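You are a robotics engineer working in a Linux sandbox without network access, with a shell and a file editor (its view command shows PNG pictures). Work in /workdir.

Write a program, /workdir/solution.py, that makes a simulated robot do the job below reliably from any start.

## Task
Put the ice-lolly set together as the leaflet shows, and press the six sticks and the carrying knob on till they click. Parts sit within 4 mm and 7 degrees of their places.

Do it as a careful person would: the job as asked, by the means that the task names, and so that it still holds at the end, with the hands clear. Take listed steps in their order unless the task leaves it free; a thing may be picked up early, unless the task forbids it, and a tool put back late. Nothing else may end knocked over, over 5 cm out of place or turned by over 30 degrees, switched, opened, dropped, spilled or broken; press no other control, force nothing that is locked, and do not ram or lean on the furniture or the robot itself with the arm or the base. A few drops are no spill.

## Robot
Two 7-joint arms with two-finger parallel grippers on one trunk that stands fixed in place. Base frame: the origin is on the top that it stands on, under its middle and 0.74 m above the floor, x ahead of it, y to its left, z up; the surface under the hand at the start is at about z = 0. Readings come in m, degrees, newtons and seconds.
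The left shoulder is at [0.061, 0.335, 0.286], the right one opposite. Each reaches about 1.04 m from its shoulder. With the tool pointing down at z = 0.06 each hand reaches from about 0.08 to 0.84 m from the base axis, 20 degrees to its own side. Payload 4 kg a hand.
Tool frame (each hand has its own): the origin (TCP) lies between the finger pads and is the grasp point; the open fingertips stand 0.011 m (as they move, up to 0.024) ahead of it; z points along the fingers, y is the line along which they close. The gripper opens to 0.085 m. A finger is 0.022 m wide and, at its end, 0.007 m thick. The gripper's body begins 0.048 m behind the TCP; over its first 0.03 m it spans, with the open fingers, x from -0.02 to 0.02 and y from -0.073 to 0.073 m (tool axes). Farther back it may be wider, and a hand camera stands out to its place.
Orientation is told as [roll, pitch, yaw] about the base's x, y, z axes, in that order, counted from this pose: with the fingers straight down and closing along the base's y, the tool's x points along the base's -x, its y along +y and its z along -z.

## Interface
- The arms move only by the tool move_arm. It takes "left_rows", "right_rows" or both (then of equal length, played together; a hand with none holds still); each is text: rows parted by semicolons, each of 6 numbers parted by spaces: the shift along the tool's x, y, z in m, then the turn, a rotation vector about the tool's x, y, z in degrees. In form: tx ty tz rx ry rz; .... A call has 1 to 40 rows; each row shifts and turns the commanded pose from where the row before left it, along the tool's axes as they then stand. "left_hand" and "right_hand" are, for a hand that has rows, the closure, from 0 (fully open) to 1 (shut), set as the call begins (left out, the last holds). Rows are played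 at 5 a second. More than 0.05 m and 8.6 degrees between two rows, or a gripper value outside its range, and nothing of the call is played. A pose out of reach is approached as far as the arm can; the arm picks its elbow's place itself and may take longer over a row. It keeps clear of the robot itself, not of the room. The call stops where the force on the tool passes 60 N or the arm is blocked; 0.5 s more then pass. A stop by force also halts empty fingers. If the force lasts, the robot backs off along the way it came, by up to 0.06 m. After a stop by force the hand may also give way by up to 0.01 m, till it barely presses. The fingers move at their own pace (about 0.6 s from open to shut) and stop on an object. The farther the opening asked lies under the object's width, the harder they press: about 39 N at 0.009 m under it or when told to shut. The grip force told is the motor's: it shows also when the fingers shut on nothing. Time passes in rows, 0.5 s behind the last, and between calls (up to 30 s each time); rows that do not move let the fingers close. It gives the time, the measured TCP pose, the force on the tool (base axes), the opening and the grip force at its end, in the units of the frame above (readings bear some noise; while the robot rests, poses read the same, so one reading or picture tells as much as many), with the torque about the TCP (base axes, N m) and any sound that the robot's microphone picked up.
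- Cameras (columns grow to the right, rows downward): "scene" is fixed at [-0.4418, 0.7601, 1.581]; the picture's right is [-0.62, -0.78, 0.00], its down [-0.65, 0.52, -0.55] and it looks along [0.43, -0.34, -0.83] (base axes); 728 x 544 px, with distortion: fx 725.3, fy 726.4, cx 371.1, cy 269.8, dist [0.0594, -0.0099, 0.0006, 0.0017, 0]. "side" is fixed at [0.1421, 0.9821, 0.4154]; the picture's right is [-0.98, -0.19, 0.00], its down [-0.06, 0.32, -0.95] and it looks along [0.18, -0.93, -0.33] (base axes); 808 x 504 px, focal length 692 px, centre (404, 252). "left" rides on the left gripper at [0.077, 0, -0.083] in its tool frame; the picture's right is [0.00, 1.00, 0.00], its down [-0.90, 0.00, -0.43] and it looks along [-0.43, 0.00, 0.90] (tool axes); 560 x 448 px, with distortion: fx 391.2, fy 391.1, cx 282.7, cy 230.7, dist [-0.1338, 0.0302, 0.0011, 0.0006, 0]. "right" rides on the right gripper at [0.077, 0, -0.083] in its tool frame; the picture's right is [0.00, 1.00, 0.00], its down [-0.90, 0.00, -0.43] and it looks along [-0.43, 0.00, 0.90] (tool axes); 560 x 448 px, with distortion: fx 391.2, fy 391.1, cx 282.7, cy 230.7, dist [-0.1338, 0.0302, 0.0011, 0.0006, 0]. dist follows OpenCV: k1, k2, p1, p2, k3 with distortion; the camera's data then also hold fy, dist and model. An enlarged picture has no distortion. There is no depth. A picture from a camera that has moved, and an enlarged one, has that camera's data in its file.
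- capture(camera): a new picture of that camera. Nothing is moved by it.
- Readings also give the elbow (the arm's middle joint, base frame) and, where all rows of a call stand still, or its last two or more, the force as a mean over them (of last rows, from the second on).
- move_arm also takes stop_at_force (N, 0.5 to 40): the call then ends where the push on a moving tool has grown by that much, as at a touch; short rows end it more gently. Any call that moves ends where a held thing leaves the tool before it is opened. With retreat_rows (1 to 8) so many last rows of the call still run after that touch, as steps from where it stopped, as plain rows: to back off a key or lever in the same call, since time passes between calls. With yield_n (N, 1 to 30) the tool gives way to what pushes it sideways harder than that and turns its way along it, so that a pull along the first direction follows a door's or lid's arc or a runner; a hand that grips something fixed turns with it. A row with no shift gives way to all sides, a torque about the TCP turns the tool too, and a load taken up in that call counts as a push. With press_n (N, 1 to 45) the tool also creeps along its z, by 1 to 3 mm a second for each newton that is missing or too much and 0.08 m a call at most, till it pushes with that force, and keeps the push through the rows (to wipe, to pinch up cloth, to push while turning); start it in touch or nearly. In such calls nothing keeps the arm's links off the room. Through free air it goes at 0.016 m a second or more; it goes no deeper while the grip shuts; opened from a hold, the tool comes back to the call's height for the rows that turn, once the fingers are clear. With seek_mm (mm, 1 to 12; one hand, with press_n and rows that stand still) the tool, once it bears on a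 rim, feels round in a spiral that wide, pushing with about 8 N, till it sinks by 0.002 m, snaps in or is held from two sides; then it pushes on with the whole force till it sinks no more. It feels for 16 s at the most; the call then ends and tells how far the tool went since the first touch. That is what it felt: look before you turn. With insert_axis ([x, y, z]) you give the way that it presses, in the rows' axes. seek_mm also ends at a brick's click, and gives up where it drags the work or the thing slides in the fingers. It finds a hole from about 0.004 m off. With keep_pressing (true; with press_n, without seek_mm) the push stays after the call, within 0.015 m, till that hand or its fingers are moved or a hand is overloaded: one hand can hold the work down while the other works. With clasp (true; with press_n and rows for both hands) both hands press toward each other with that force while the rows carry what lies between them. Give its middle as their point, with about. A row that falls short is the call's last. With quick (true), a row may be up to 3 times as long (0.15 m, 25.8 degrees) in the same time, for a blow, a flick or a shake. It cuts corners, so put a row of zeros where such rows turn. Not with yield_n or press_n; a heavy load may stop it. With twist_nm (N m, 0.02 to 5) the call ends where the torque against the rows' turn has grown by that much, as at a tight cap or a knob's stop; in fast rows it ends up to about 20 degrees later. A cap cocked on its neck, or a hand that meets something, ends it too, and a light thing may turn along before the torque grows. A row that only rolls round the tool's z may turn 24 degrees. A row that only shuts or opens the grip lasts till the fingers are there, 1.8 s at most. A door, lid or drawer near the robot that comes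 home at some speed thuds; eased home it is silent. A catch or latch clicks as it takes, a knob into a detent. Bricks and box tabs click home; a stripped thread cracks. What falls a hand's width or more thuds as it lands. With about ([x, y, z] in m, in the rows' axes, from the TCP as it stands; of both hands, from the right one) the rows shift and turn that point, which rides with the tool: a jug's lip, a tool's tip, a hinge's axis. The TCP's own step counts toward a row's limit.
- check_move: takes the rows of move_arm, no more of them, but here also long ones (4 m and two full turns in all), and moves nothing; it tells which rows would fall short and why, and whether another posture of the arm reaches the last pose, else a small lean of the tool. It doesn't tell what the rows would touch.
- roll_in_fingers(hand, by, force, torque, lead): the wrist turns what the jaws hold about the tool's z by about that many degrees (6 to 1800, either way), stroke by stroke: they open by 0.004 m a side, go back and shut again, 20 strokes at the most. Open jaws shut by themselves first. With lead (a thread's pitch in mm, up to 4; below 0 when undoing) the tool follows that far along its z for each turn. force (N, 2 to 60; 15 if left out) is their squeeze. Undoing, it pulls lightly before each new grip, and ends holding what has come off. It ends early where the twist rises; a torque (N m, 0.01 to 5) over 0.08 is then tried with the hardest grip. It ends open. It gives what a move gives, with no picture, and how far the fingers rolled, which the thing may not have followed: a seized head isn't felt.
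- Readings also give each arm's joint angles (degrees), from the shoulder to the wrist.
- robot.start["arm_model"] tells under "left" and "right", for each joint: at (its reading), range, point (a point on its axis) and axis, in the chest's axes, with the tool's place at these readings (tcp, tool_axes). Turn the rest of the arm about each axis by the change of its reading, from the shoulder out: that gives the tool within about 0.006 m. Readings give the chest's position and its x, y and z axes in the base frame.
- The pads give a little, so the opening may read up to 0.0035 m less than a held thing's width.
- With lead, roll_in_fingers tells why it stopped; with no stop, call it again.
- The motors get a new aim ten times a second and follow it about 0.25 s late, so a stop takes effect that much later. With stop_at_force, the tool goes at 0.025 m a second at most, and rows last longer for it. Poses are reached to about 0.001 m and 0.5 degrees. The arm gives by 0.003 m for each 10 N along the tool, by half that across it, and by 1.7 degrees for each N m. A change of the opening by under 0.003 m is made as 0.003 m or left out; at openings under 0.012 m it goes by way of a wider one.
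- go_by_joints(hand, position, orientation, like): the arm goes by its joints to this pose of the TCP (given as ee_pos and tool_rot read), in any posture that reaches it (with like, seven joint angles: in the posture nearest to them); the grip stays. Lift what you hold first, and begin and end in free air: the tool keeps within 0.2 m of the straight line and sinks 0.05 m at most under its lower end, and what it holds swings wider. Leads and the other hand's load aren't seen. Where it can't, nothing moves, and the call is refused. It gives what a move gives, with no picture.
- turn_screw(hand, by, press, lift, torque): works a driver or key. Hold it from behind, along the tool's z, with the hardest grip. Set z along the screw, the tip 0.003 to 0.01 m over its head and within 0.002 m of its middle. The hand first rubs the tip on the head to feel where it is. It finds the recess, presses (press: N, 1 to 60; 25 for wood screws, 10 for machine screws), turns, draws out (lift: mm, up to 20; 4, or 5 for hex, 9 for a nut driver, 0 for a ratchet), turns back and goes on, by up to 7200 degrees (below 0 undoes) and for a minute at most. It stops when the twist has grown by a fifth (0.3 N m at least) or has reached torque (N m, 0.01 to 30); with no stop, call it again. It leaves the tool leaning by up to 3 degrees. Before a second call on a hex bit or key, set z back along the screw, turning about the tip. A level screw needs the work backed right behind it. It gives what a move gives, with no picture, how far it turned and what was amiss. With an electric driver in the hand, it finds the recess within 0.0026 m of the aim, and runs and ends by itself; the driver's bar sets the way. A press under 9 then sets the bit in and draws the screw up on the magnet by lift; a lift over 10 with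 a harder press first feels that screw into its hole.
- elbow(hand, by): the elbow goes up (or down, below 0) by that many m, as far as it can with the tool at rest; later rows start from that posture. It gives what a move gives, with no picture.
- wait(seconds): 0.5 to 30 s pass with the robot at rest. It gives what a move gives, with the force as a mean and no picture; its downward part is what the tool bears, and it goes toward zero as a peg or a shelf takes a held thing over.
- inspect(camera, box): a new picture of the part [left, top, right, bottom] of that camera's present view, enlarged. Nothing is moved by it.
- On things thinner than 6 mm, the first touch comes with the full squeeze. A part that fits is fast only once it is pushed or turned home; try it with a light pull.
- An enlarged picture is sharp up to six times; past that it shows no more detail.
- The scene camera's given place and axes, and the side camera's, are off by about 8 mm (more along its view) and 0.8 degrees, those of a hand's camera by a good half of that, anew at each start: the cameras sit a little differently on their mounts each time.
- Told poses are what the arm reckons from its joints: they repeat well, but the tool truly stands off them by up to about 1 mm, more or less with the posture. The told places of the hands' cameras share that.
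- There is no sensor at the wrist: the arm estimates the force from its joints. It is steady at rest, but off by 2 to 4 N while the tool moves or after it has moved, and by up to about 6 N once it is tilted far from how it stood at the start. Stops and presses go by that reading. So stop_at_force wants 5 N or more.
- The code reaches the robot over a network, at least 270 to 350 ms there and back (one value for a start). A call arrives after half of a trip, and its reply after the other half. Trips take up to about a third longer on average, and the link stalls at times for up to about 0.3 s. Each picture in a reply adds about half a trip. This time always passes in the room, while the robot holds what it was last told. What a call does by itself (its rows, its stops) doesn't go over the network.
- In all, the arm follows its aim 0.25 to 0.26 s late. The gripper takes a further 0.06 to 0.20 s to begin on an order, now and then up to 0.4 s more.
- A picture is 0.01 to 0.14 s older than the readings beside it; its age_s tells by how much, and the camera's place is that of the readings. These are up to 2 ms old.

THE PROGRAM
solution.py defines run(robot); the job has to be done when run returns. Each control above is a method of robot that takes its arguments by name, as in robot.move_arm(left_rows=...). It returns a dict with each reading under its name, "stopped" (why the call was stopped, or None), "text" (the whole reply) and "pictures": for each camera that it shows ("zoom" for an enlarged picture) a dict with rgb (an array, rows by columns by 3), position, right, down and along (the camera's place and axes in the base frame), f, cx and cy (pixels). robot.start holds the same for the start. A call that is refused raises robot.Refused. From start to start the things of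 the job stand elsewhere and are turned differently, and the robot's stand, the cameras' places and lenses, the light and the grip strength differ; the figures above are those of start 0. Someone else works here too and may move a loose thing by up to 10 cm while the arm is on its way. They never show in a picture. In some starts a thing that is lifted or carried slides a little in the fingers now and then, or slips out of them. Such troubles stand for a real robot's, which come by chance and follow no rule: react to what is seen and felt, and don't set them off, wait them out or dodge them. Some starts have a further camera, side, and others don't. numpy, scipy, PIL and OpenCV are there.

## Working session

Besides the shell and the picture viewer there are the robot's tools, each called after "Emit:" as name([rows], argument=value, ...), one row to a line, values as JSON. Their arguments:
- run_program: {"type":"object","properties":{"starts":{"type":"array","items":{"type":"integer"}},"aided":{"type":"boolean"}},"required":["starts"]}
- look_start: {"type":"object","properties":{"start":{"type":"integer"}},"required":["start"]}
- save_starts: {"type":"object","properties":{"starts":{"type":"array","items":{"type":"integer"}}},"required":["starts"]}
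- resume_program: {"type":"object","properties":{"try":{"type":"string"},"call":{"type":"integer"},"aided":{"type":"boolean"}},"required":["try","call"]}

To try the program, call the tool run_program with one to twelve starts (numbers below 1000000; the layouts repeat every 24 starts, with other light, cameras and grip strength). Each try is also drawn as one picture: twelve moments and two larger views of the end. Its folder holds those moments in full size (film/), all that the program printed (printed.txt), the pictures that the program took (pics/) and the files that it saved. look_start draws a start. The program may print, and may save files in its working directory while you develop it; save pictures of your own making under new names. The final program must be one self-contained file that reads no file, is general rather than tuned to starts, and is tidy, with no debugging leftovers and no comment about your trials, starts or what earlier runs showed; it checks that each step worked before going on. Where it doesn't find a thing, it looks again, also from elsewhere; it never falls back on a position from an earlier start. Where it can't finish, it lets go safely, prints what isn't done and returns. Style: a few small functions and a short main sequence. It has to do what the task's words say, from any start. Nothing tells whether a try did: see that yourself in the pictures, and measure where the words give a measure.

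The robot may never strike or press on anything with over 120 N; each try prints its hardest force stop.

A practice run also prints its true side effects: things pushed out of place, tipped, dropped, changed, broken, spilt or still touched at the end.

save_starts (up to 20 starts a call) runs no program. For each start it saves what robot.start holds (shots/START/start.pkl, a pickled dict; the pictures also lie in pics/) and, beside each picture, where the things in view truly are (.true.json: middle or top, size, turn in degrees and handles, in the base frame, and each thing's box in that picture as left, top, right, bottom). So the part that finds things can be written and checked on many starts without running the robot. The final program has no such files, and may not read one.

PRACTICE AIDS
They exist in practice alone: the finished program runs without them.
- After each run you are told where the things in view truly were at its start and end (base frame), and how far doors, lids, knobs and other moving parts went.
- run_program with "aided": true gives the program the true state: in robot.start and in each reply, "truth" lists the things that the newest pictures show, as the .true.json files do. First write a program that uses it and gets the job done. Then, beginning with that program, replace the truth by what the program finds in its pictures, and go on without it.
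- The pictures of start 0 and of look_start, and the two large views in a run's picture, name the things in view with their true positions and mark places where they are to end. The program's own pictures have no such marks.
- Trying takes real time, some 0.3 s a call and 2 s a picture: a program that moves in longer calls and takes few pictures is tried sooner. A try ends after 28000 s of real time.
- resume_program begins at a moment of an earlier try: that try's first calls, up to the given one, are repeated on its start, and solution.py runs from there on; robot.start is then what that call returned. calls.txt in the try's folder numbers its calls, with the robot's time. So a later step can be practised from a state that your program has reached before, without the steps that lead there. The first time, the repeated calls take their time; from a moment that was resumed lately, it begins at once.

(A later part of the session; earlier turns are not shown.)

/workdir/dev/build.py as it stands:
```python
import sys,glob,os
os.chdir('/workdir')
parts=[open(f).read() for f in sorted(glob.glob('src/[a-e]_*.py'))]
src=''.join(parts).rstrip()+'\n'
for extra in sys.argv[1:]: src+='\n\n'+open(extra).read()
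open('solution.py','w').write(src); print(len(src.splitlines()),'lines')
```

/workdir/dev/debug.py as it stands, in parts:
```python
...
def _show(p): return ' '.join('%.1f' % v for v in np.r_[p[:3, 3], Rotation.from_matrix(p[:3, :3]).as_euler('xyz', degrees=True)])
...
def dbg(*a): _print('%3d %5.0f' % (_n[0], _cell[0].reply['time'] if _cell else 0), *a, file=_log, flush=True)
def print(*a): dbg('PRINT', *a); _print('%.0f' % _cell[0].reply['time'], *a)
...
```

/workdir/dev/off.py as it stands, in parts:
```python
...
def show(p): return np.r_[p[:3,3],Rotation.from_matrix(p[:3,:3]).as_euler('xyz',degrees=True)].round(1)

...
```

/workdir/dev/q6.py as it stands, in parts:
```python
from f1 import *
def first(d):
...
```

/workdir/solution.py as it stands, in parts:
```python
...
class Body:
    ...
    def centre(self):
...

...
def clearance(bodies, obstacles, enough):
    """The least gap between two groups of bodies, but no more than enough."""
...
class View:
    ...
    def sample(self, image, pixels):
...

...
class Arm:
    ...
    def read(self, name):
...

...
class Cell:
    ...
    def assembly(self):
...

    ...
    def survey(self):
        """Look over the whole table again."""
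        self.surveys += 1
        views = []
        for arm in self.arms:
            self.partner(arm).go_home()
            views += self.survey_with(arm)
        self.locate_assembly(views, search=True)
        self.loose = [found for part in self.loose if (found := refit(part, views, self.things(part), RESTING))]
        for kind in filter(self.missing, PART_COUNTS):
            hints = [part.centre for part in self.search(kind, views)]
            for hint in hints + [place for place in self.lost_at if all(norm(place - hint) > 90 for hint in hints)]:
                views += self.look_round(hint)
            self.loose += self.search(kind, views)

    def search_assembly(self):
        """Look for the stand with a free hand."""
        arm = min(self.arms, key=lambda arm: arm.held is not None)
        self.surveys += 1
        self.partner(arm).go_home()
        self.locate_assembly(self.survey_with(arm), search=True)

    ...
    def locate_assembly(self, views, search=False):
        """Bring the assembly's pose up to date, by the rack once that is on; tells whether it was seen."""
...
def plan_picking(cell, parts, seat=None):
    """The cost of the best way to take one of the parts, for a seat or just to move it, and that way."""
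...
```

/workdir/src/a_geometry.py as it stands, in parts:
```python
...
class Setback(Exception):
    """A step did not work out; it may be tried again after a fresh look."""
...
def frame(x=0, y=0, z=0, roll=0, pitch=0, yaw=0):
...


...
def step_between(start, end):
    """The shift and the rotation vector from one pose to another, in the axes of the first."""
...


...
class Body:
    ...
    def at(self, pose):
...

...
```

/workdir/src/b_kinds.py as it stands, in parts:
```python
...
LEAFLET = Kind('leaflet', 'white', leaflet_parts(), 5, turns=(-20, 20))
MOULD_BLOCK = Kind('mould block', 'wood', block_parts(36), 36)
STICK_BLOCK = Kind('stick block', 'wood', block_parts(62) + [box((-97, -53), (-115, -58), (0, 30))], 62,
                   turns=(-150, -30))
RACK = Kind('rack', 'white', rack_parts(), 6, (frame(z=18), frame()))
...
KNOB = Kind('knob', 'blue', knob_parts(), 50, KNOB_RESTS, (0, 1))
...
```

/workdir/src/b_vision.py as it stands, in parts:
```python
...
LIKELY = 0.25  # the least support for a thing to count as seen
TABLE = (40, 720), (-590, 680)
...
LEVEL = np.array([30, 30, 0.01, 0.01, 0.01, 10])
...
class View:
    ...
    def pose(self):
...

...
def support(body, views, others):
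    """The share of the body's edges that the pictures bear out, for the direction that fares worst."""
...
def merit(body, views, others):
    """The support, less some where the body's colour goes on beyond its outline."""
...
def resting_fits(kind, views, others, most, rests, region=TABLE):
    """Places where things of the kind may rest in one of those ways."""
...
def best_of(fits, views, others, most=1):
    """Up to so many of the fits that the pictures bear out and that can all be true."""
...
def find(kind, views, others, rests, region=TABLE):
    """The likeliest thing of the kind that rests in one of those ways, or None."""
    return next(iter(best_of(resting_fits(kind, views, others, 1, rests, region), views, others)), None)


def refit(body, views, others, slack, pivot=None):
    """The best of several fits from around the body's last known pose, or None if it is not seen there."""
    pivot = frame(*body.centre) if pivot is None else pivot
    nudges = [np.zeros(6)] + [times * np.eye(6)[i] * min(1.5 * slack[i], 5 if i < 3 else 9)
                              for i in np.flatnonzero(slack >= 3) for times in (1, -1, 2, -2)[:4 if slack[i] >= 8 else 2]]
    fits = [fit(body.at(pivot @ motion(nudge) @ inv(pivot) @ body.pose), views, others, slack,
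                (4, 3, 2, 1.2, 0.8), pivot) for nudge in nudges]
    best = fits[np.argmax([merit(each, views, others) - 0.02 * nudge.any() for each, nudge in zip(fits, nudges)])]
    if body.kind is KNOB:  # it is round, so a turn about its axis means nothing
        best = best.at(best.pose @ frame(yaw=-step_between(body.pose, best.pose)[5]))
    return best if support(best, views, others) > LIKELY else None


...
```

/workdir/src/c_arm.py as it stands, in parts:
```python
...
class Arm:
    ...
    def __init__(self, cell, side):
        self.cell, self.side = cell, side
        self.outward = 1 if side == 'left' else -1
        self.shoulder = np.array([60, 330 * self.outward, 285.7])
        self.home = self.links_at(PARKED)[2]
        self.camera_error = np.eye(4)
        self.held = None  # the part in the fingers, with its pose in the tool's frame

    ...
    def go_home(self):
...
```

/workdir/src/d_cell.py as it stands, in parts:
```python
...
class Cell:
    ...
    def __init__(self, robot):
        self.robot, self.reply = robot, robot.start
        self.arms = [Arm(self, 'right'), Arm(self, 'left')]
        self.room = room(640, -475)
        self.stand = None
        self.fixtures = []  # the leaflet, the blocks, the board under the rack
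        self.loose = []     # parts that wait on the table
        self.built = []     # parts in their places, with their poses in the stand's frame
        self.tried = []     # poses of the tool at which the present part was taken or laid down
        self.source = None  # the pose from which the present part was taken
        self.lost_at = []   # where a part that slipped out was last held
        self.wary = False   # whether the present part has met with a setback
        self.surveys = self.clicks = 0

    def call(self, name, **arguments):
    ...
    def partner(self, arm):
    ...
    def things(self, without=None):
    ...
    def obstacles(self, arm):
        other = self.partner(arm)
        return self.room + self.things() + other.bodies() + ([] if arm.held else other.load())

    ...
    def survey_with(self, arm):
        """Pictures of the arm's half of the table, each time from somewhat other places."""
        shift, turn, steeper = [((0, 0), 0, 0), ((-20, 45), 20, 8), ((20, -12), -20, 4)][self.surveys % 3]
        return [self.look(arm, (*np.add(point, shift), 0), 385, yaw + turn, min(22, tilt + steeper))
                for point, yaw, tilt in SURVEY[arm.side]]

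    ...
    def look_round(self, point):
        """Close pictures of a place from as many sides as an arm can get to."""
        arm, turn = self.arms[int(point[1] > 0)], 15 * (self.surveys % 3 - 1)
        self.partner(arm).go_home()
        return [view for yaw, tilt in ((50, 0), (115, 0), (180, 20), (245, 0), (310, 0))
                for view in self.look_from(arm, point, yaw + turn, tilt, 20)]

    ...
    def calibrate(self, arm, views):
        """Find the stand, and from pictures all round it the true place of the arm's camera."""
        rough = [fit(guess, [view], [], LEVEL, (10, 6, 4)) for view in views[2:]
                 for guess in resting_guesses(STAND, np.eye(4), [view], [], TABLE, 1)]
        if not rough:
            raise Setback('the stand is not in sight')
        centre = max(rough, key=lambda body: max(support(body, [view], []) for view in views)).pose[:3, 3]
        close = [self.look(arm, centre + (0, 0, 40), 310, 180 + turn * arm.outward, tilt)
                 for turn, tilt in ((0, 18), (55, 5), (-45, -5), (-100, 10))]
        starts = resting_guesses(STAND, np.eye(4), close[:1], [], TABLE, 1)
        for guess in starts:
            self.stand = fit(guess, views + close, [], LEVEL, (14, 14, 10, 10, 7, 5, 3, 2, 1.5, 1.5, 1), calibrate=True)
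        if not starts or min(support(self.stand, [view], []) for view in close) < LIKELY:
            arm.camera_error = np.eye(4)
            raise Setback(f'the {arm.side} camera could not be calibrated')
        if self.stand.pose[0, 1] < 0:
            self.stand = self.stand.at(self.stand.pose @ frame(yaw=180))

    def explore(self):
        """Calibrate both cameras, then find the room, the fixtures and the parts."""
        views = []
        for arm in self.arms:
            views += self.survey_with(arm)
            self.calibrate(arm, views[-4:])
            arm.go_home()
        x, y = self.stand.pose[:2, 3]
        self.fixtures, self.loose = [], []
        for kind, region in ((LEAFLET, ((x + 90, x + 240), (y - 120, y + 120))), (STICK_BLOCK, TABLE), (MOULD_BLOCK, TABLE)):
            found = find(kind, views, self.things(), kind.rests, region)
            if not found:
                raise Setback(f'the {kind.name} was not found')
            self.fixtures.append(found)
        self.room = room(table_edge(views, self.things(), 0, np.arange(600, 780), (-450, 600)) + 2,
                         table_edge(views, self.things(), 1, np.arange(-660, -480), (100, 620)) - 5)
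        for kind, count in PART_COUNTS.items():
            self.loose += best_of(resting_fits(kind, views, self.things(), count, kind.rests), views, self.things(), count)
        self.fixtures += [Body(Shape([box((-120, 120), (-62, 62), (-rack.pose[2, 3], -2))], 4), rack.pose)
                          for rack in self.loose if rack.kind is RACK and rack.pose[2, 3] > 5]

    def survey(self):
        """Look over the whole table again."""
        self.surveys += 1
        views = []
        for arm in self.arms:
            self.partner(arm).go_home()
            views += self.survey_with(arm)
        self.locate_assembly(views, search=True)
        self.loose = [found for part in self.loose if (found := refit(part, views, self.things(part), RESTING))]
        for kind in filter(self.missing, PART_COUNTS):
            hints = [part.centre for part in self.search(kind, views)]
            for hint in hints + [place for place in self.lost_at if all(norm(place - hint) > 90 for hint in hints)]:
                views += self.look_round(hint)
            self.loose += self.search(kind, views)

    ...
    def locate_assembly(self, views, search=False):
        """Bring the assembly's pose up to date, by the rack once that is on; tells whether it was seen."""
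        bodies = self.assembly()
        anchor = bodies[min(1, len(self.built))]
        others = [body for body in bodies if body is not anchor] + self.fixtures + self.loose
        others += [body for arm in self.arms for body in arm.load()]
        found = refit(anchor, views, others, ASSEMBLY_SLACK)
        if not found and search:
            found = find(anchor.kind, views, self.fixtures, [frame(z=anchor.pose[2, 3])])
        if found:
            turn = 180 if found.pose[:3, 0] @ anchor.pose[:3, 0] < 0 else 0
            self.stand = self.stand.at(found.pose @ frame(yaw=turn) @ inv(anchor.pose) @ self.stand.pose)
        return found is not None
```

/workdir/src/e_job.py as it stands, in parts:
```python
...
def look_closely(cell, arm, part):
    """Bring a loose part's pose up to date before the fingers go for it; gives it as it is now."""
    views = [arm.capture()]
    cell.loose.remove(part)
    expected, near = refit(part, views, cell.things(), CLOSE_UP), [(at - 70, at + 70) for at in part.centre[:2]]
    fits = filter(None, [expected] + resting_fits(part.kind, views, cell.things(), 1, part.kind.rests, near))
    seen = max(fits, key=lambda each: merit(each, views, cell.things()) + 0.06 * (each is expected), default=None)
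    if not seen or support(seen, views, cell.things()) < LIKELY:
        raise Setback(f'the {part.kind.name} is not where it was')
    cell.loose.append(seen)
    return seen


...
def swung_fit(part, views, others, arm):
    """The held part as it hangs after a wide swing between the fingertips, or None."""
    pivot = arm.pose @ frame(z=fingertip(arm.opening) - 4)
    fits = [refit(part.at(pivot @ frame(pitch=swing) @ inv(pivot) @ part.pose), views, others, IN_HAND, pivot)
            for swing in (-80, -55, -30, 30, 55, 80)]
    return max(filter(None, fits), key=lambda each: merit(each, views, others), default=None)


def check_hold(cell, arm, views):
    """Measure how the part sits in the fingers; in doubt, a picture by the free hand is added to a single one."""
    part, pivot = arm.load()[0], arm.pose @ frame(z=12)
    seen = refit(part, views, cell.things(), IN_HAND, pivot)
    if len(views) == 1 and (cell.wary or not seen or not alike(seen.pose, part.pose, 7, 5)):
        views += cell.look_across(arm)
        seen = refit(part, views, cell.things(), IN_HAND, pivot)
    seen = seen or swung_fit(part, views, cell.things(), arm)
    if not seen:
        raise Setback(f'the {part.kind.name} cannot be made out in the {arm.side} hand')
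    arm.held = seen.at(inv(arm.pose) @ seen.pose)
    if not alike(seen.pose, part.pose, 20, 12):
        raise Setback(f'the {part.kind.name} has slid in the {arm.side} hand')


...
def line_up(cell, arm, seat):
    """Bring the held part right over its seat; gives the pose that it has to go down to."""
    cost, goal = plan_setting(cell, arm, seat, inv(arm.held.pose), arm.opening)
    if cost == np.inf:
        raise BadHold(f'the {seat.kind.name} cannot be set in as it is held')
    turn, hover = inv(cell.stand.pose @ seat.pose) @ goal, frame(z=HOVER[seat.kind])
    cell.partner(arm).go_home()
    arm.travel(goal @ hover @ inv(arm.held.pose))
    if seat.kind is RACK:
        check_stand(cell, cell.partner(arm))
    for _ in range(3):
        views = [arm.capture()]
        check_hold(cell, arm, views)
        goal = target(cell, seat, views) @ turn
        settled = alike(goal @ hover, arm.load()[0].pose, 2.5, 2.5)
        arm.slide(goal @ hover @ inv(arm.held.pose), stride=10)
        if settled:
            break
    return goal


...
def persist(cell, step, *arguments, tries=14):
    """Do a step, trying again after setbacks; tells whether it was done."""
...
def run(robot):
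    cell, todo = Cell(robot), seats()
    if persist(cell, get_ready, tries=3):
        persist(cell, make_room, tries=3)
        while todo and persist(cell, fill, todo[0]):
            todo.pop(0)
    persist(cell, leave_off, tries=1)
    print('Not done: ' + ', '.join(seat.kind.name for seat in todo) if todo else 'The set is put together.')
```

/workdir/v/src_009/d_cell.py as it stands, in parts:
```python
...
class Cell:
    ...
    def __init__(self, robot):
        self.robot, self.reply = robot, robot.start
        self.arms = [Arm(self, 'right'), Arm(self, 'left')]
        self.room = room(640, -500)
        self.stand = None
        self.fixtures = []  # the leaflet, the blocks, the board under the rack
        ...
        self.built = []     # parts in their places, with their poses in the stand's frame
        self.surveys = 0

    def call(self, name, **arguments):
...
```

View /workdir/v/a.png

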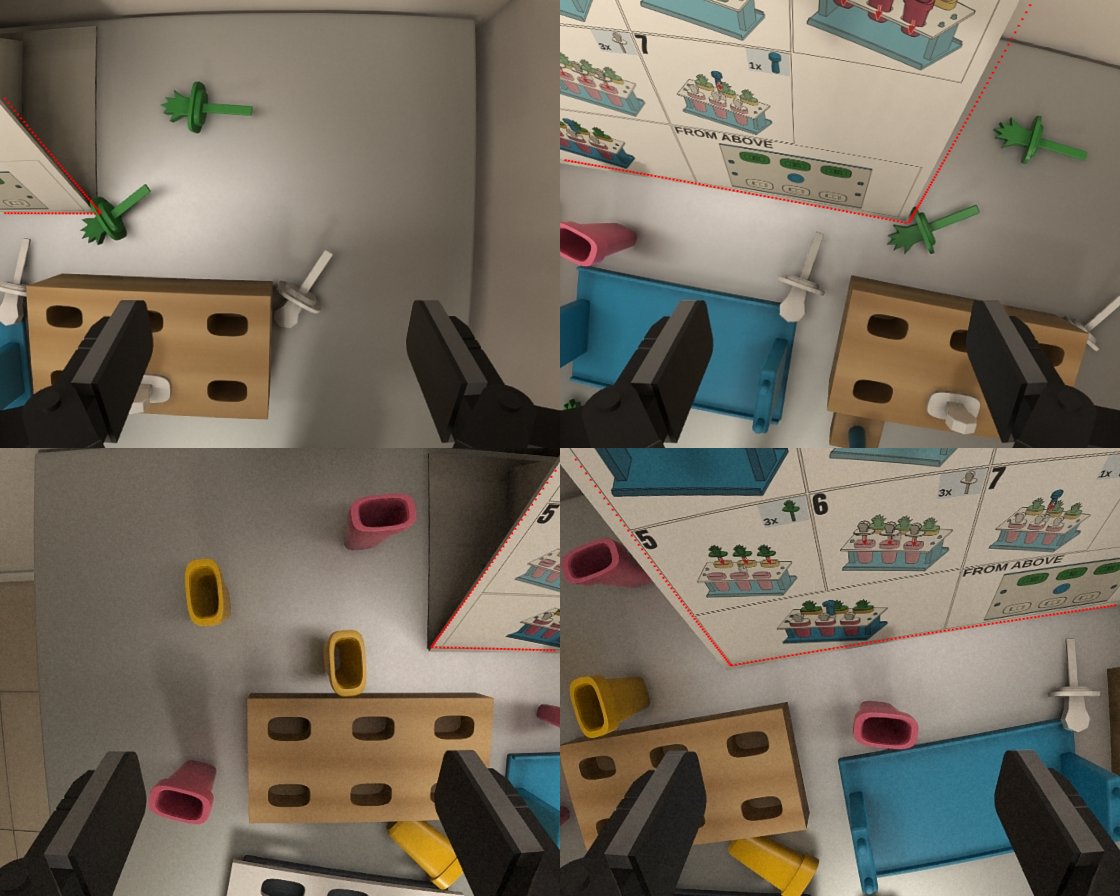

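```bash
cd /workdir; export OMP_NUM_THREADS=1 OPENBLAS_NUM_THREADS=1; python3 - <<'E'
import sys; sys.path.insert(0,'dev'); from sub import *
sub('b_vision', '''    return next(iter(best_of(resting_fits(kind, views, others, 1, rests, region), views, others)), None)
''', '''    fits = resting_fits(kind, views, others, 1, rests, region)
    fits += [better for body in fits[:2] if (better := refit(body, views, others, LEVEL))]
    return next(iter(best_of(fits, views, others)), None)
''')
# symmetry helper
sub('b_vision', '''    if body.kind is KNOB:  # it is round, so a turn about its axis means nothing
        best = best.at(best.pose @ frame(yaw=-step_between(body.pose, best.pose)[5]))
    return best if support(best, views, others) > LIKELY else None
''', '''    return facing(best, body) if support(best, views, others) > LIKELY else None
''')
sub('b_vision', '''def refit(body, views''', '''def facing(body, other):
    """The body turned about its axis to face as the other does, as far as that leaves it looking the same."""
    change = inv(body.pose) @ other.pose
    turn = np.degrees(np.arctan2(change[1, 0] - change[0, 1], change[0, 0] + change[1, 1]))
    return body.at(body.pose @ frame(yaw=turn if body.kind is KNOB else 180 * round(turn / 180)))


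def refit(body, views''')
sub('d_', '''            turn = 180 if found.pose[:3, 0] @ anchor.pose[:3, 0] < 0 else 0
            self.stand = self.stand.at(found.pose @ frame(yaw=turn) @ inv(anchor.pose) @ self.stand.pose)
''', '''            self.stand = self.stand.at(facing(found, anchor).pose @ inv(anchor.pose) @ self.stand.pose)
''')
sub('e_', '''    cell.loose.append(seen)
    return seen
''', '''    cell.loose.append(facing(seen, part))
    return cell.loose[-1]
''')
# surveys vary by themselves
sub('c_', '''        self.held = None  # the part''', '''        self.surveys = 0
        self.held = None  # the part''')
sub('d_', "        self.surveys = self.clicks = 0\n", "        self.clicks = 0\n")
sub('d_', '''((20, -12), -20, 4)][self.surveys % 3]
''', '''((20, -12), -20, 4)][arm.surveys % 3]
        arm.surveys += 1
''')
sub('d_', '''        arm, turn = self.arms[int(point[1] > 0)], 15 * (self.surveys % 3 - 1)
        self.partner(arm).go_home()
''', '''        arm = self.arms[int(point[1] > 0)]
        turn = 15 * ((arm.surveys - 1) % 3 - 1)
        self.partner(arm).go_home()
''')
sub('d_', '''        self.surveys += 1
        views = []
''', '''        views = []
''')
sub('d_', '''        self.surveys += 1
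        self.partner''', '''        self.partner''')
sub('d_', "for view in close) < LIKELY:", "for view in close) < 0.8 * LIKELY:")
sub('e_', "    if seat.kind is RACK:\n        check_stand", "    if seat.kind is RACK and not cell.wary:\n        check_stand")
sub('e_', "persist(cell, get_ready, tries=3)", "persist(cell, get_ready, tries=6)")
sub('e_', '''    return max(filter(None, fits), key=lambda each: merit(each, views, others), default=None)
''', '''    fits = [each for each in fits if each and support(each, views, others) > 1.4 * LIKELY]
    return max(fits, key=lambda each: merit(each, views, others), default=None)
''')
sub('e_', '''    seen = seen or swung_fit(part, views, cell.things(), arm)
    if not seen:
        raise Setback(f'the {part.kind.name} cannot be made out in the {arm.side} hand')
''', '''    seen = seen or swung_fit(part, views, cell.things(), arm) or part  # unseen, it is left to the touch
''')
E
cat > dev/q7.py <<'E'
from q6 import *
for d in sorted(glob.glob('runs/01[4-8]_*'))[int(sys.argv[1])::2]:
    c,vs=first(d); x,y=c.stand.pose[:2,3]; out=[]; t=time.process_time()
    for kind,region in ((LEAFLET, ((x + 90, x + 240), (y - 120, y + 120))), (STICK_BLOCK, TABLE), (MOULD_BLOCK, TABLE)):
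        f=find(kind,vs,c.things(),kind.rests,region); out.append('%.2f %s'%(support(f,vs,c.things()),show(f.pose)[[0,1,5]].round())); c.fixtures.append(f)
    print(d[5:],*out,'%.0fs'%(time.process_time()-t),flush=True)
E
(timeout 550 python3 dev/q7.py 0 > v/a.txt 2>&1 & timeout 550 python3 dev/q7.py 1 > v/b.txt 2>&1; wait); sort v/a.txt v/b.txt
```

```text
014_start24 0.60 [503.  68.   0.] 0.49 [ 406. -201.  -90.] 0.69 [398. 335.  85.] 7s
014_start25 0.64 [453.  69.   0.] 0.54 [ 356. -200.  -90.] 0.72 [355. 339.  90.] 7s
014_start26 0.56 [494.  67.  -2.] 0.49 [ 405. -201.  -90.] 0.61 [407. 340.  90.] 7s
014_start27 0.59 [512.  81.   1.] 0.47 [ 406. -200.  -90.] 0.65 [405. 338.  90.] 6s
014_start28 0.61 [503.  19.   0.] 0.44 [ 407. -249.  -90.] 0.64 [392. 310.  92.] 7s
014_start29 0.56 [508.  55.   0.] 0.50 [ 405. -200.  -90.] 0.71 [408. 330.  81.] 7s
014_start30 0.68 [503.  70.   0.] 0.54 [ 379. -207.  -92.] 0.75 [405. 340.  90.] 7s
014_start31 0.56 [500.  83.  -1.] 0.45 [ 406. -200.  -90.] 0.70 [408. 338.  90.] 7s
014_start32 0.72 [502.  81.  -1.] 0.45 [ 406. -201.  -90.] 0.72 [416. 344.  93.] 6s
014_start33 0.62 [501.  16.   4.] 0.44 [ 406. -251.  -90.] 0.53 [406. 291.  90.] 7s
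014_start34 0.62 [505.  -7.   1.] 0.40 [ 392. -240.  -89.] 0.69 [405. 290.  90.] 7s
014_start35 0.60 [454.  67.   0.] 0.54 [ 345. -196.  -90.] 0.72 [338. 328.  90.] 7s
015_start36 0.54 [452.  69.   0.] 0.50 [ 356. -200.  -90.] 0.73 [354. 340.  90.] 7s
015_start37 0.55 [452.  68.   0.] 0.55 [ 356. -200.  -90.] 0.68 [354. 340.  90.] 7s
015_start38 0.67 [452.  69.   0.] 0.53 [ 356. -200.  -90.] 0.67 [341. 326.  95.] 7s
015_start39 0.51 [506.  26.  -1.] 0.45 [ 406. -250.  -90.] 0.66 [405. 290.  90.] 7s
015_start40 0.51 [445.  44.   2.] 0.45 [ 356. -201.  -90.] 0.68 [354. 334.  91.] 7s
015_start41 0.56 [503.  21.  -0.] 0.44 [ 405. -250.  -90.] 0.61 [406. 290.  90.] 7s
016_start42 0.64 [504. 120.  -0.] 0.47 [ 392. -180.  -96.] 0.70 [384. 398.  87.] 6s
016_start43 0.57 [454.  68.  -0.] 0.48 [ 356. -200.  -90.] 0.67 [357. 339.  90.] 7s
016_start44 0.56 [506.  68.  -1.] 0.44 [ 406. -201.  -90.] 0.59 [399. 333.  92.] 6s
016_start45 0.50 [512.  64.  -0.] 0.46 [ 406. -200.  -90.] 0.65 [386. 326.  85.] 7s
016_start46 0.69 [502.  69.  -0.] 0.47 [ 405. -200.  -90.] 0.60 [390. 349.  87.] 7s
016_start47 0.65 [495.  94.  -2.] 0.50 [ 406. -200.  -90.] 0.68 [404. 339.  90.] 7s
017_start49 0.62 [453.  70.   0.] 0.52 [ 357. -199.  -90.] 0.66 [355. 340.  90.] 7s
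017_start66 0.65 [503. 119.  -0.] 0.44 [ 391. -180.  -97.] 0.72 [384. 399.  87.] 7s
017_start67 0.59 [456.  66.   0.] 0.52 [ 356. -201.  -90.] 0.64 [354. 340.  90.] 7s
017_start70 0.55 [503.  69.  -0.] 0.43 [ 405. -200.  -90.] 0.66 [391. 350.  87.] 7s
018_start51 0.61 [516.  78.   1.] 0.41 [ 406. -202.  -90.] 0.70 [404. 341.  90.] 7s
018_start52 0.45 [507.  14.   0.] 0.46 [ 406. -250.  -90.] 0.68 [392. 312.  92.] 7s
018_start53 0.48 [507.  56.   0.] 0.46 [ 405. -200.  -90.] 0.65 [408. 328.  81.] 7s
018_start57 0.63 [496.  23.   4.] 0.45 [ 406. -250.  -90.] 0.58 [405. 290.  90.] 7s
018_start58 0.59 [505.  -7.   1.] 0.44 [ 392. -240.  -89.] 0.70 [405. 290.  90.] 7s
018_start59 0.62 [452.  70.  -0.] 0.52 [ 344. -195.  -90.] 0.77 [339. 327.  90.] 7s
```

```bash
cd /workdir; python3 - <<'E'
import sys; sys.path.insert(0,'dev'); from sub import *
sub('d_', '''        self.locate_assembly(views, search=True)
        self.loose =''', '''        self.locate_assembly(views, search=True)
        self.fixtures = [self.relocate(body, views) if body.kind else body for body in self.fixtures]
        self.loose =''')
sub('d_', '''    def search_assembly(self):''', '''    def relocate(self, fixture, views):
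        """The fixture where it is seen now, or else where it was."""
        others = self.things(fixture)
        return refit(fixture, views, others, LEVEL) or find(fixture.kind, views, self.assembly(), fixture.kind.rests) or fixture

    def search_assembly(self):''')
E
cat > dev/shift.py <<'E'
# dev: falsifies where things are believed to be, as if someone had moved them
import random as _rd2
_sh = {}; _fill = fill; _lu2 = line_up
def _r(cell):
    if 'r' not in _sh:
        _sh['r'] = r = _rd2.Random(int(cell.robot.start['pictures']['left']['rgb'].sum())); _sh['parts'] = r.sample(range(14), 3); _sh['stand'] = [r.choice([0, 0, 1, 3, 5, 6]), r.randrange(7, 14)]
    return _sh['r']
def _away(r, body, ok):
    for _ in range(200):
        c = frame(*body.centre); b = body.at(frame(*frame(yaw=r.uniform(0, 360))[:2, 0] * r.uniform(25, 100)) @ c @ frame(yaw=r.uniform(-15, 15)) @ inv(c) @ body.pose)
        if ok(b): return b
    return body
def fill(cell, seat):
    r, n = _r(cell), len(cell.built)
    if n in _sh['parts'] and not any(a.held for a in cell.arms):
        _sh['parts'].remove(n); parts = [p for p in cell.loose if p.kind is seat.kind]
        if parts:
            ch = plan_picking(cell, parts, seat)[1]
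            if ch and (ch[0].pose[2, 3] < 20):
                p = ch[0]; q = _away(r, p, lambda b: b.centre[0] > 170 and clearance([b], cell.room + [t for t in cell.things(p) if t.kind], 15) == 15)
                cell.loose[cell.loose.index(p)] = q; dbg('SHIFT', p.kind.name, _show(p.pose), '->', _show(q.pose))
    return _fill(cell, seat)
def line_up(cell, arm, seat):
    r, n = _r(cell), len(cell.built)
    if n in _sh['stand'] and not cell.wary:
        _sh['stand'].remove(n); p = cell.stand
        cell.stand = _away(r, p, lambda b: b.centre[0] > 230 and clearance([b], cell.room + cell.fixtures, 5) == 5); dbg('SHIFT stand', n, _show(p.pose), '->', _show(cell.stand.pose))
    return _lu2(cell, arm, seat)
E
python3 dev/build.py dev/debug.py dev/shift.py; cp -r src src_bak6; python3 -c "import ast;ast.parse(open('solution.py').read())"; python3 -m pyflakes solution.py 2>&1 | head
```

```text
1673 lines
python3.13: No module named pyflakes
```

Emit:
run_program(starts=[48,50,54,55,60,61])

```text
start 48: the program ran to its end; ended at 1206 s after 592 calls; force stops 0; side effects: none; picture: runs/019_start48/film.png
truly, at the start (base frame, m): lolly stand middle [0.335, 0.07, 0.049], turned -90.0 degrees; lolly rack middle [0.227, 0.37, 0.037], turned -104.0 degrees; pink lolly mould middle [0.446, 0.134, 0.043], turned 64.0 degrees; pink lolly mould middle [0.217, 0.154, 0.043], turned -117.0 degrees; pink lolly mould middle [0.576, 0.358, 0.043], turned 156.0 degrees; yellow lolly mould middle [0.368, 0.337, 0.051], turned -95.0 degrees; yellow lolly mould middle [0.428, 0.467, 0.043], turned -130.0 degrees; yellow lolly mould middle [0.45, 0.018, 0.043], turned 105.0 degrees; white lolly stick middle [0.375, -0.2, 0.055], turned -90.0 degrees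; white lolly stick middle [0.164, 0.036, 0.015], turned -143.0 degrees; white lolly stick middle [0.232, -0.094, 0.015], turned 82.0 degrees; green lolly stick middle [0.513, -0.326, 0.015], turned -14.0 degrees; green lolly stick middle [0.533, -0.213, 0.015], turned 15.0 degrees; green lolly stick middle [0.206, -0.196, 0.015], turned 90.0 degrees; carrying knob middle [0.311, -0.125, 0.061], turned -90.0 degrees; leaflet middle [0.6, 0.07, 0.133], turned -90.0 degrees
truly, at the end (base frame, m): lolly stand middle [0.336, 0.07, 0.049], turned -90.0 degrees; lolly rack middle [0.336, 0.07, 0.104], turned -90.0 degrees; pink lolly mould middle [0.296, 0.07, 0.064], turned 91.0 degrees; pink lolly mould middle [0.297, 0.003, 0.064], turned -90.0 degrees; pink lolly mould middle [0.296, 0.135, 0.064], turned 90.0 degrees; yellow lolly mould middle [0.376, 0.071, 0.064], turned -89.0 degrees; yellow lolly mould middle [0.376, 0.136, 0.064], turned 89.0 degrees; yellow lolly mould middle [0.376, 0.004, 0.064], turned 90.0 degrees; white lolly stick middle [0.296, 0.071, 0.1], turned -90.0 degrees; white lolly stick middle [0.297, 0.005, 0.1], turned 90.0 degrees; white lolly stick middle [0.296, 0.136, 0.1], turned 90.0 degrees; green lolly stick middle [0.376, 0.004, 0.101], turned 91.0 degrees; green lolly stick middle [0.376, 0.135, 0.101], turned 90.0 degrees; green lolly stick middle [0.376, 0.071, 0.101], turned 90.0 degrees; carrying knob middle [0.336, 0.07, 0.142], turned -91.0 degrees; leaflet middle [0.596, 0.298, 0.833], turned -90.0 degrees
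206 the stand is not where it was
494 the green stick lies otherwise than it seemed
729 the green stick lies otherwise than it seemed
865 the rack is not where it was
1057 the white stick lies otherwise than it seemed
1206 The set is put together.
real 2141

start 50: the program ran to its end; ended at 1293 s after 600 calls; force stops 0; side effects: none; picture: runs/019_start50/film.png
truly, at the start (base frame, m): lolly stand middle [0.335, 0.07, 0.049], turned -90.0 degrees; lolly rack middle [0.226, 0.376, 0.037], turned -84.0 degrees; pink lolly mould middle [0.494, 0.357, 0.043], turned -31.0 degrees; pink lolly mould middle [0.374, 0.265, 0.051], turned -90.0 degrees; pink lolly mould middle [0.436, 0.34, 0.051], turned -90.0 degrees; yellow lolly mould middle [0.221, 0.148, 0.043], turned 148.0 degrees; yellow lolly mould middle [0.405, 0.523, 0.043], turned 5.0 degrees; yellow lolly mould middle [0.449, 0.169, 0.043], turned -102.0 degrees; white lolly stick middle [0.375, -0.2, 0.055], turned -90.0 degrees; white lolly stick middle [0.256, -0.223, 0.015], turned -106.0 degrees; white lolly stick middle [0.501, -0.356, 0.015], turned 30.0 degrees; green lolly stick middle [0.215, -0.045, 0.015], turned 179.0 degrees; green lolly stick middle [0.37, -0.392, 0.015], turned 94.0 degrees; green lolly stick middle [0.605, -0.243, 0.015], turned 56.0 degrees; carrying knob middle [0.311, -0.125, 0.061], turned -90.0 degrees; mould block middle [0.405, 0.34, 0.018], turned -90.0 degrees
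truly, at the end (base frame, m): lolly stand middle [0.334, 0.071, 0.049], turned -90.0 degrees; lolly rack middle [0.334, 0.071, 0.104], turned -90.0 degrees; pink lolly mould middle [0.293, 0.138, 0.064], turned -90.0 degrees; pink lolly mould middle [0.294, 0.005, 0.064], turned -89.0 degrees; pink lolly mould middle [0.293, 0.071, 0.064], turned -89.0 degrees; yellow lolly mould middle [0.375, 0.005, 0.064], turned 91.0 degrees; yellow lolly mould middle [0.374, 0.138, 0.064], turned -89.0 degrees; yellow lolly mould middle [0.374, 0.071, 0.064], turned -89.0 degrees; white lolly stick middle [0.294, 0.006, 0.1], turned -89.0 degrees; white lolly stick middle [0.293, 0.139, 0.1], turned 90.0 degrees; white lolly stick middle [0.293, 0.07, 0.1], turned 91.0 degrees; green lolly stick middle [0.374, 0.006, 0.101], turned 91.0 degrees; green lolly stick middle [0.374, 0.138, 0.101], turned 93.0 degrees; green lolly stick middle [0.374, 0.07, 0.101], turned 91.0 degrees; carrying knob middle [0.334, 0.071, 0.142], turned -92.0 degrees; leaflet middle [0.596, 0.298, 0.833], turned -90.0 degrees
222 the yellow mould lies otherwise than it seemed
572 the green stick is not where it was
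1015 the white stick lies otherwise than it seemed
1036 the white stick lies otherwise than it seemed
1209 the rack is not where it was
1293 The set is put together.
real 2265

start 54: the program ran to its end; ended at 1437 s after 681 calls; force stops 0; side effects: none; picture: runs/019_start54/film.png
truly, at the start (base frame, m): lolly stand middle [0.335, 0.07, 0.049], turned -90.0 degrees; lolly rack middle [0.216, 0.363, 0.037], turned -101.0 degrees; pink lolly mould middle [0.386, 0.502, 0.043], turned 76.0 degrees; pink lolly mould middle [0.608, 0.347, 0.043], turned -82.0 degrees; pink lolly mould middle [0.44, 0.145, 0.043], turned -106.0 degrees; yellow lolly mould middle [0.308, 0.275, 0.012], turned 139.0 degrees; yellow lolly mould middle [0.549, 0.479, 0.043], turned 5.0 degrees; yellow lolly mould middle [0.497, 0.373, 0.043], turned -176.0 degrees; white lolly stick middle [0.348, -0.206, 0.055], turned -92.0 degrees; white lolly stick middle [0.428, -0.351, 0.015], turned -121.0 degrees; white lolly stick middle [0.433, -0.051, 0.012], turned -99.0 degrees; green lolly stick middle [0.2, 0.173, 0.015], turned 111.0 degrees; green lolly stick middle [0.503, -0.164, 0.015], turned -147.0 degrees; green lolly stick middle [0.604, -0.256, 0.015], turned 173.0 degrees; carrying knob middle [0.286, -0.129, 0.061], turned -92.0 degrees; mould block middle [0.405, 0.34, 0.018], turned -90.0 degrees
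truly, at the end (base frame, m): lolly stand middle [0.336, 0.072, 0.049], turned -90.0 degrees; lolly rack middle [0.336, 0.071, 0.104], turned -90.0 degrees; pink lolly mould middle [0.296, 0.137, 0.064], turned -90.0 degrees; pink lolly mould middle [0.296, 0.006, 0.064], turned 90.0 degrees; pink lolly mould middle [0.296, 0.072, 0.064], turned -90.0 degrees; yellow lolly mould middle [0.375, 0.005, 0.064], turned -89.0 degrees; yellow lolly mould middle [0.377, 0.136, 0.064], turned -89.0 degrees; yellow lolly mould middle [0.375, 0.071, 0.064], turned 90.0 degrees; white lolly stick middle [0.296, 0.139, 0.1], turned -90.0 degrees; white lolly stick middle [0.296, 0.004, 0.1], turned 91.0 degrees; white lolly stick middle [0.296, 0.071, 0.1], turned 91.0 degrees; green lolly stick middle [0.375, 0.004, 0.101], turned 91.0 degrees; green lolly stick middle [0.377, 0.136, 0.101], turned 91.0 degrees; green lolly stick middle [0.375, 0.071, 0.101], turned 91.0 degrees; carrying knob middle [0.336, 0.071, 0.142], turned -62.0 degrees
342 the yellow mould lies otherwise than it seemed
563 a part slipped out of the fingers
937 the green stick lies otherwise than it seemed
1286 the rack is not where it was
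1437 The set is put together.
real 2679

start 55: the program ran to its end; ended at 1299 s after 630 calls; force stops 0; side effects: none; picture: runs/019_start55/film.png
truly, at the start (base frame, m): lolly stand middle [0.351, 0.072, 0.049], turned -87.0 degrees; lolly rack middle [0.24, 0.349, 0.037], turned -108.0 degrees; pink lolly mould middle [0.378, 0.413, 0.051], turned -90.0 degrees; pink lolly mould middle [0.548, 0.486, 0.043], turned -159.0 degrees; pink lolly mould middle [0.44, 0.339, 0.051], turned -90.0 degrees; yellow lolly mould middle [0.586, 0.35, 0.043], turned -101.0 degrees; yellow lolly mould middle [0.466, 0.506, 0.043], turned -51.0 degrees; yellow lolly mould middle [0.139, 0.122, 0.043], turned -161.0 degrees; white lolly stick middle [0.375, -0.2, 0.055], turned -90.0 degrees; white lolly stick middle [0.288, -0.338, 0.015], turned 53.0 degrees; white lolly stick middle [0.206, -0.181, 0.015], turned 65.0 degrees; green lolly stick middle [0.126, 0.016, 0.015], turned -85.0 degrees; green lolly stick middle [0.45, -0.394, 0.015], turned 69.0 degrees; green lolly stick middle [0.579, -0.208, 0.015], turned -173.0 degrees; carrying knob middle [0.311, -0.125, 0.061], turned -90.0 degrees; leaflet middle [0.597, 0.082, 0.133], turned -92.0 degrees
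truly, at the end (base frame, m): lolly stand middle [0.352, 0.071, 0.049], turned -87.0 degrees; lolly rack middle [0.352, 0.071, 0.104], turned -86.0 degrees; pink lolly mould middle [0.317, 0.002, 0.064], turned 94.0 degrees; pink lolly mould middle [0.309, 0.134, 0.064], turned 93.0 degrees; pink lolly mould middle [0.312, 0.069, 0.064], turned -86.0 degrees; yellow lolly mould middle [0.389, 0.139, 0.064], turned -86.0 degrees; yellow lolly mould middle [0.392, 0.073, 0.064], turned -86.0 degrees; yellow lolly mould middle [0.396, 0.007, 0.064], turned -87.0 degrees; white lolly stick middle [0.309, 0.134, 0.1], turned -87.0 degrees; white lolly stick middle [0.317, 0.002, 0.1], turned 94.0 degrees; white lolly stick middle [0.312, 0.07, 0.1], turned 94.0 degrees; green lolly stick middle [0.396, 0.006, 0.101], turned 93.0 degrees; green lolly stick middle [0.393, 0.072, 0.101], turned 93.0 degrees; green lolly stick middle [0.389, 0.138, 0.101], turned 94.0 degrees; carrying knob middle [0.352, 0.071, 0.142], turned -71.0 degrees
207 the stand is not where it was
314 the yellow mould lies otherwise than it seemed
389 the yellow mould lies otherwise than it seemed
1009 the white stick lies otherwise than it seemed
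1148 the rack is not where it was
1214 the rack is not where it was
1299 The set is put together.
real 2369

start 60: the program ran to its end; ended at 1303 s after 625 calls; force stops 0; side effects: none; picture: runs/019_start60/film.png
truly, at the start (base frame, m): lolly stand middle [0.285, 0.07, 0.049], turned -90.0 degrees; lolly rack middle [0.194, 0.348, 0.037], turned -88.0 degrees; pink lolly mould middle [0.324, 0.415, 0.051], turned -90.0 degrees; pink lolly mould middle [0.385, 0.518, 0.043], turned -37.0 degrees; pink lolly mould middle [0.551, 0.35, 0.043], turned 44.0 degrees; yellow lolly mould middle [0.464, 0.348, 0.043], turned 119.0 degrees; yellow lolly mould middle [0.285, 0.532, 0.043], turned -91.0 degrees; yellow lolly mould middle [0.406, 0.17, 0.043], turned -152.0 degrees; white lolly stick middle [0.325, -0.2, 0.055], turned -90.0 degrees; white lolly stick middle [0.121, -0.188, 0.015], turned 8.0 degrees; white lolly stick middle [0.498, -0.299, 0.015], turned -96.0 degrees; green lolly stick middle [0.117, 0.166, 0.015], turned -120.0 degrees; green lolly stick middle [0.476, -0.185, 0.015], turned -161.0 degrees; green lolly stick middle [0.389, -0.034, 0.012], turned -82.0 degrees; carrying knob middle [0.261, -0.125, 0.061], turned -90.0 degrees; leaflet middle [0.55, 0.07, 0.133], turned -90.0 degrees
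truly, at the end (base frame, m): lolly stand middle [0.286, 0.07, 0.049], turned -90.0 degrees; lolly rack middle [0.286, 0.07, 0.104], turned -90.0 degrees; pink lolly mould middle [0.246, 0.07, 0.064], turned -90.0 degrees; pink lolly mould middle [0.247, 0.135, 0.064], turned -90.0 degrees; pink lolly mould middle [0.247, 0.004, 0.064], turned -89.0 degrees; yellow lolly mould middle [0.326, 0.071, 0.064], turned 90.0 degrees; yellow lolly mould middle [0.327, 0.004, 0.064], turned 89.0 degrees; yellow lolly mould middle [0.326, 0.137, 0.064], turned 90.0 degrees; white lolly stick middle [0.247, 0.136, 0.1], turned -90.0 degrees; white lolly stick middle [0.247, 0.005, 0.1], turned 91.0 degrees; white lolly stick middle [0.246, 0.069, 0.1], turned 91.0 degrees; green lolly stick middle [0.327, 0.004, 0.101], turned 90.0 degrees; green lolly stick middle [0.326, 0.137, 0.101], turned 91.0 degrees; green lolly stick middle [0.326, 0.072, 0.101], turned 89.0 degrees; carrying knob middle [0.286, 0.07, 0.142], turned -91.0 degrees; leaflet middle [0.546, 0.298, 0.833], turned -90.0 degrees
204 the rack lies otherwise than it seemed
359 the rack is not where it was
656 the green stick is not where it was
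1303 The set is put together.
real 2242

start 61: the program ran to its end; ended at 1383 s after 654 calls; force stops 0; side effects: none; picture: runs/019_start61/film.png
truly, at the start (base frame, m): lolly stand middle [0.285, 0.07, 0.049], turned -90.0 degrees; lolly rack middle [0.208, 0.33, 0.037], turned -89.0 degrees; pink lolly mould middle [0.392, 0.495, 0.043], turned -124.0 degrees; pink lolly mould middle [0.448, 0.349, 0.043], turned -86.0 degrees; pink lolly mould middle [0.386, 0.34, 0.051], turned -90.0 degrees; yellow lolly mould middle [0.406, 0.132, 0.043], turned 54.0 degrees; yellow lolly mould middle [0.522, 0.454, 0.043], turned 15.0 degrees; yellow lolly mould middle [0.168, 0.145, 0.043], turned 169.0 degrees; white lolly stick middle [0.325, -0.2, 0.055], turned -90.0 degrees; white lolly stick middle [0.163, -0.033, 0.015], turned 83.0 degrees; white lolly stick middle [0.397, -0.06, 0.015], turned -116.0 degrees; green lolly stick middle [0.168, 0.07, 0.015], turned -123.0 degrees; green lolly stick middle [0.188, -0.23, 0.015], turned 35.0 degrees; green lolly stick middle [0.362, -0.39, 0.015], turned 175.0 degrees; carrying knob middle [0.261, -0.125, 0.061], turned -90.0 degrees; leaflet middle [0.55, 0.07, 0.133], turned -90.0 degrees
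truly, at the end (base frame, m): lolly stand middle [0.286, 0.071, 0.049], turned -90.0 degrees; lolly rack middle [0.286, 0.072, 0.104], turned -90.0 degrees; pink lolly mould middle [0.247, 0.071, 0.064], turned -90.0 degrees; pink lolly mould middle [0.246, 0.005, 0.064], turned -90.0 degrees; pink lolly mould middle [0.246, 0.138, 0.064], turned 90.0 degrees; yellow lolly mould middle [0.327, 0.072, 0.064], turned 90.0 degrees; yellow lolly mould middle [0.327, 0.138, 0.064], turned -90.0 degrees; yellow lolly mould middle [0.326, 0.005, 0.064], turned 91.0 degrees; white lolly stick middle [0.246, 0.139, 0.1], turned -89.0 degrees; white lolly stick middle [0.246, 0.007, 0.1], turned 91.0 degrees; white lolly stick middle [0.247, 0.071, 0.101], turned 89.0 degrees; green lolly stick middle [0.326, 0.005, 0.102], turned 90.0 degrees; green lolly stick middle [0.327, 0.073, 0.101], turned 90.0 degrees; green lolly stick middle [0.327, 0.136, 0.101], turned 90.0 degrees; carrying knob middle [0.286, 0.072, 0.142], turned -92.0 degrees
170 the white stick lies otherwise than it seemed
453 the pink mould lies otherwise than it seemed
473 the pink mould lies otherwise than it seemed
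494 the pink mould lies otherwise than it seemed
515 the pink mould lies otherwise than it seemed
536 the pink mould lies otherwise than it seemed
656 the rack is not where it was
882 the rack is not where it was
1204 the white stick lies otherwise than it seemed
1383 The set is put together.
real 2359
```

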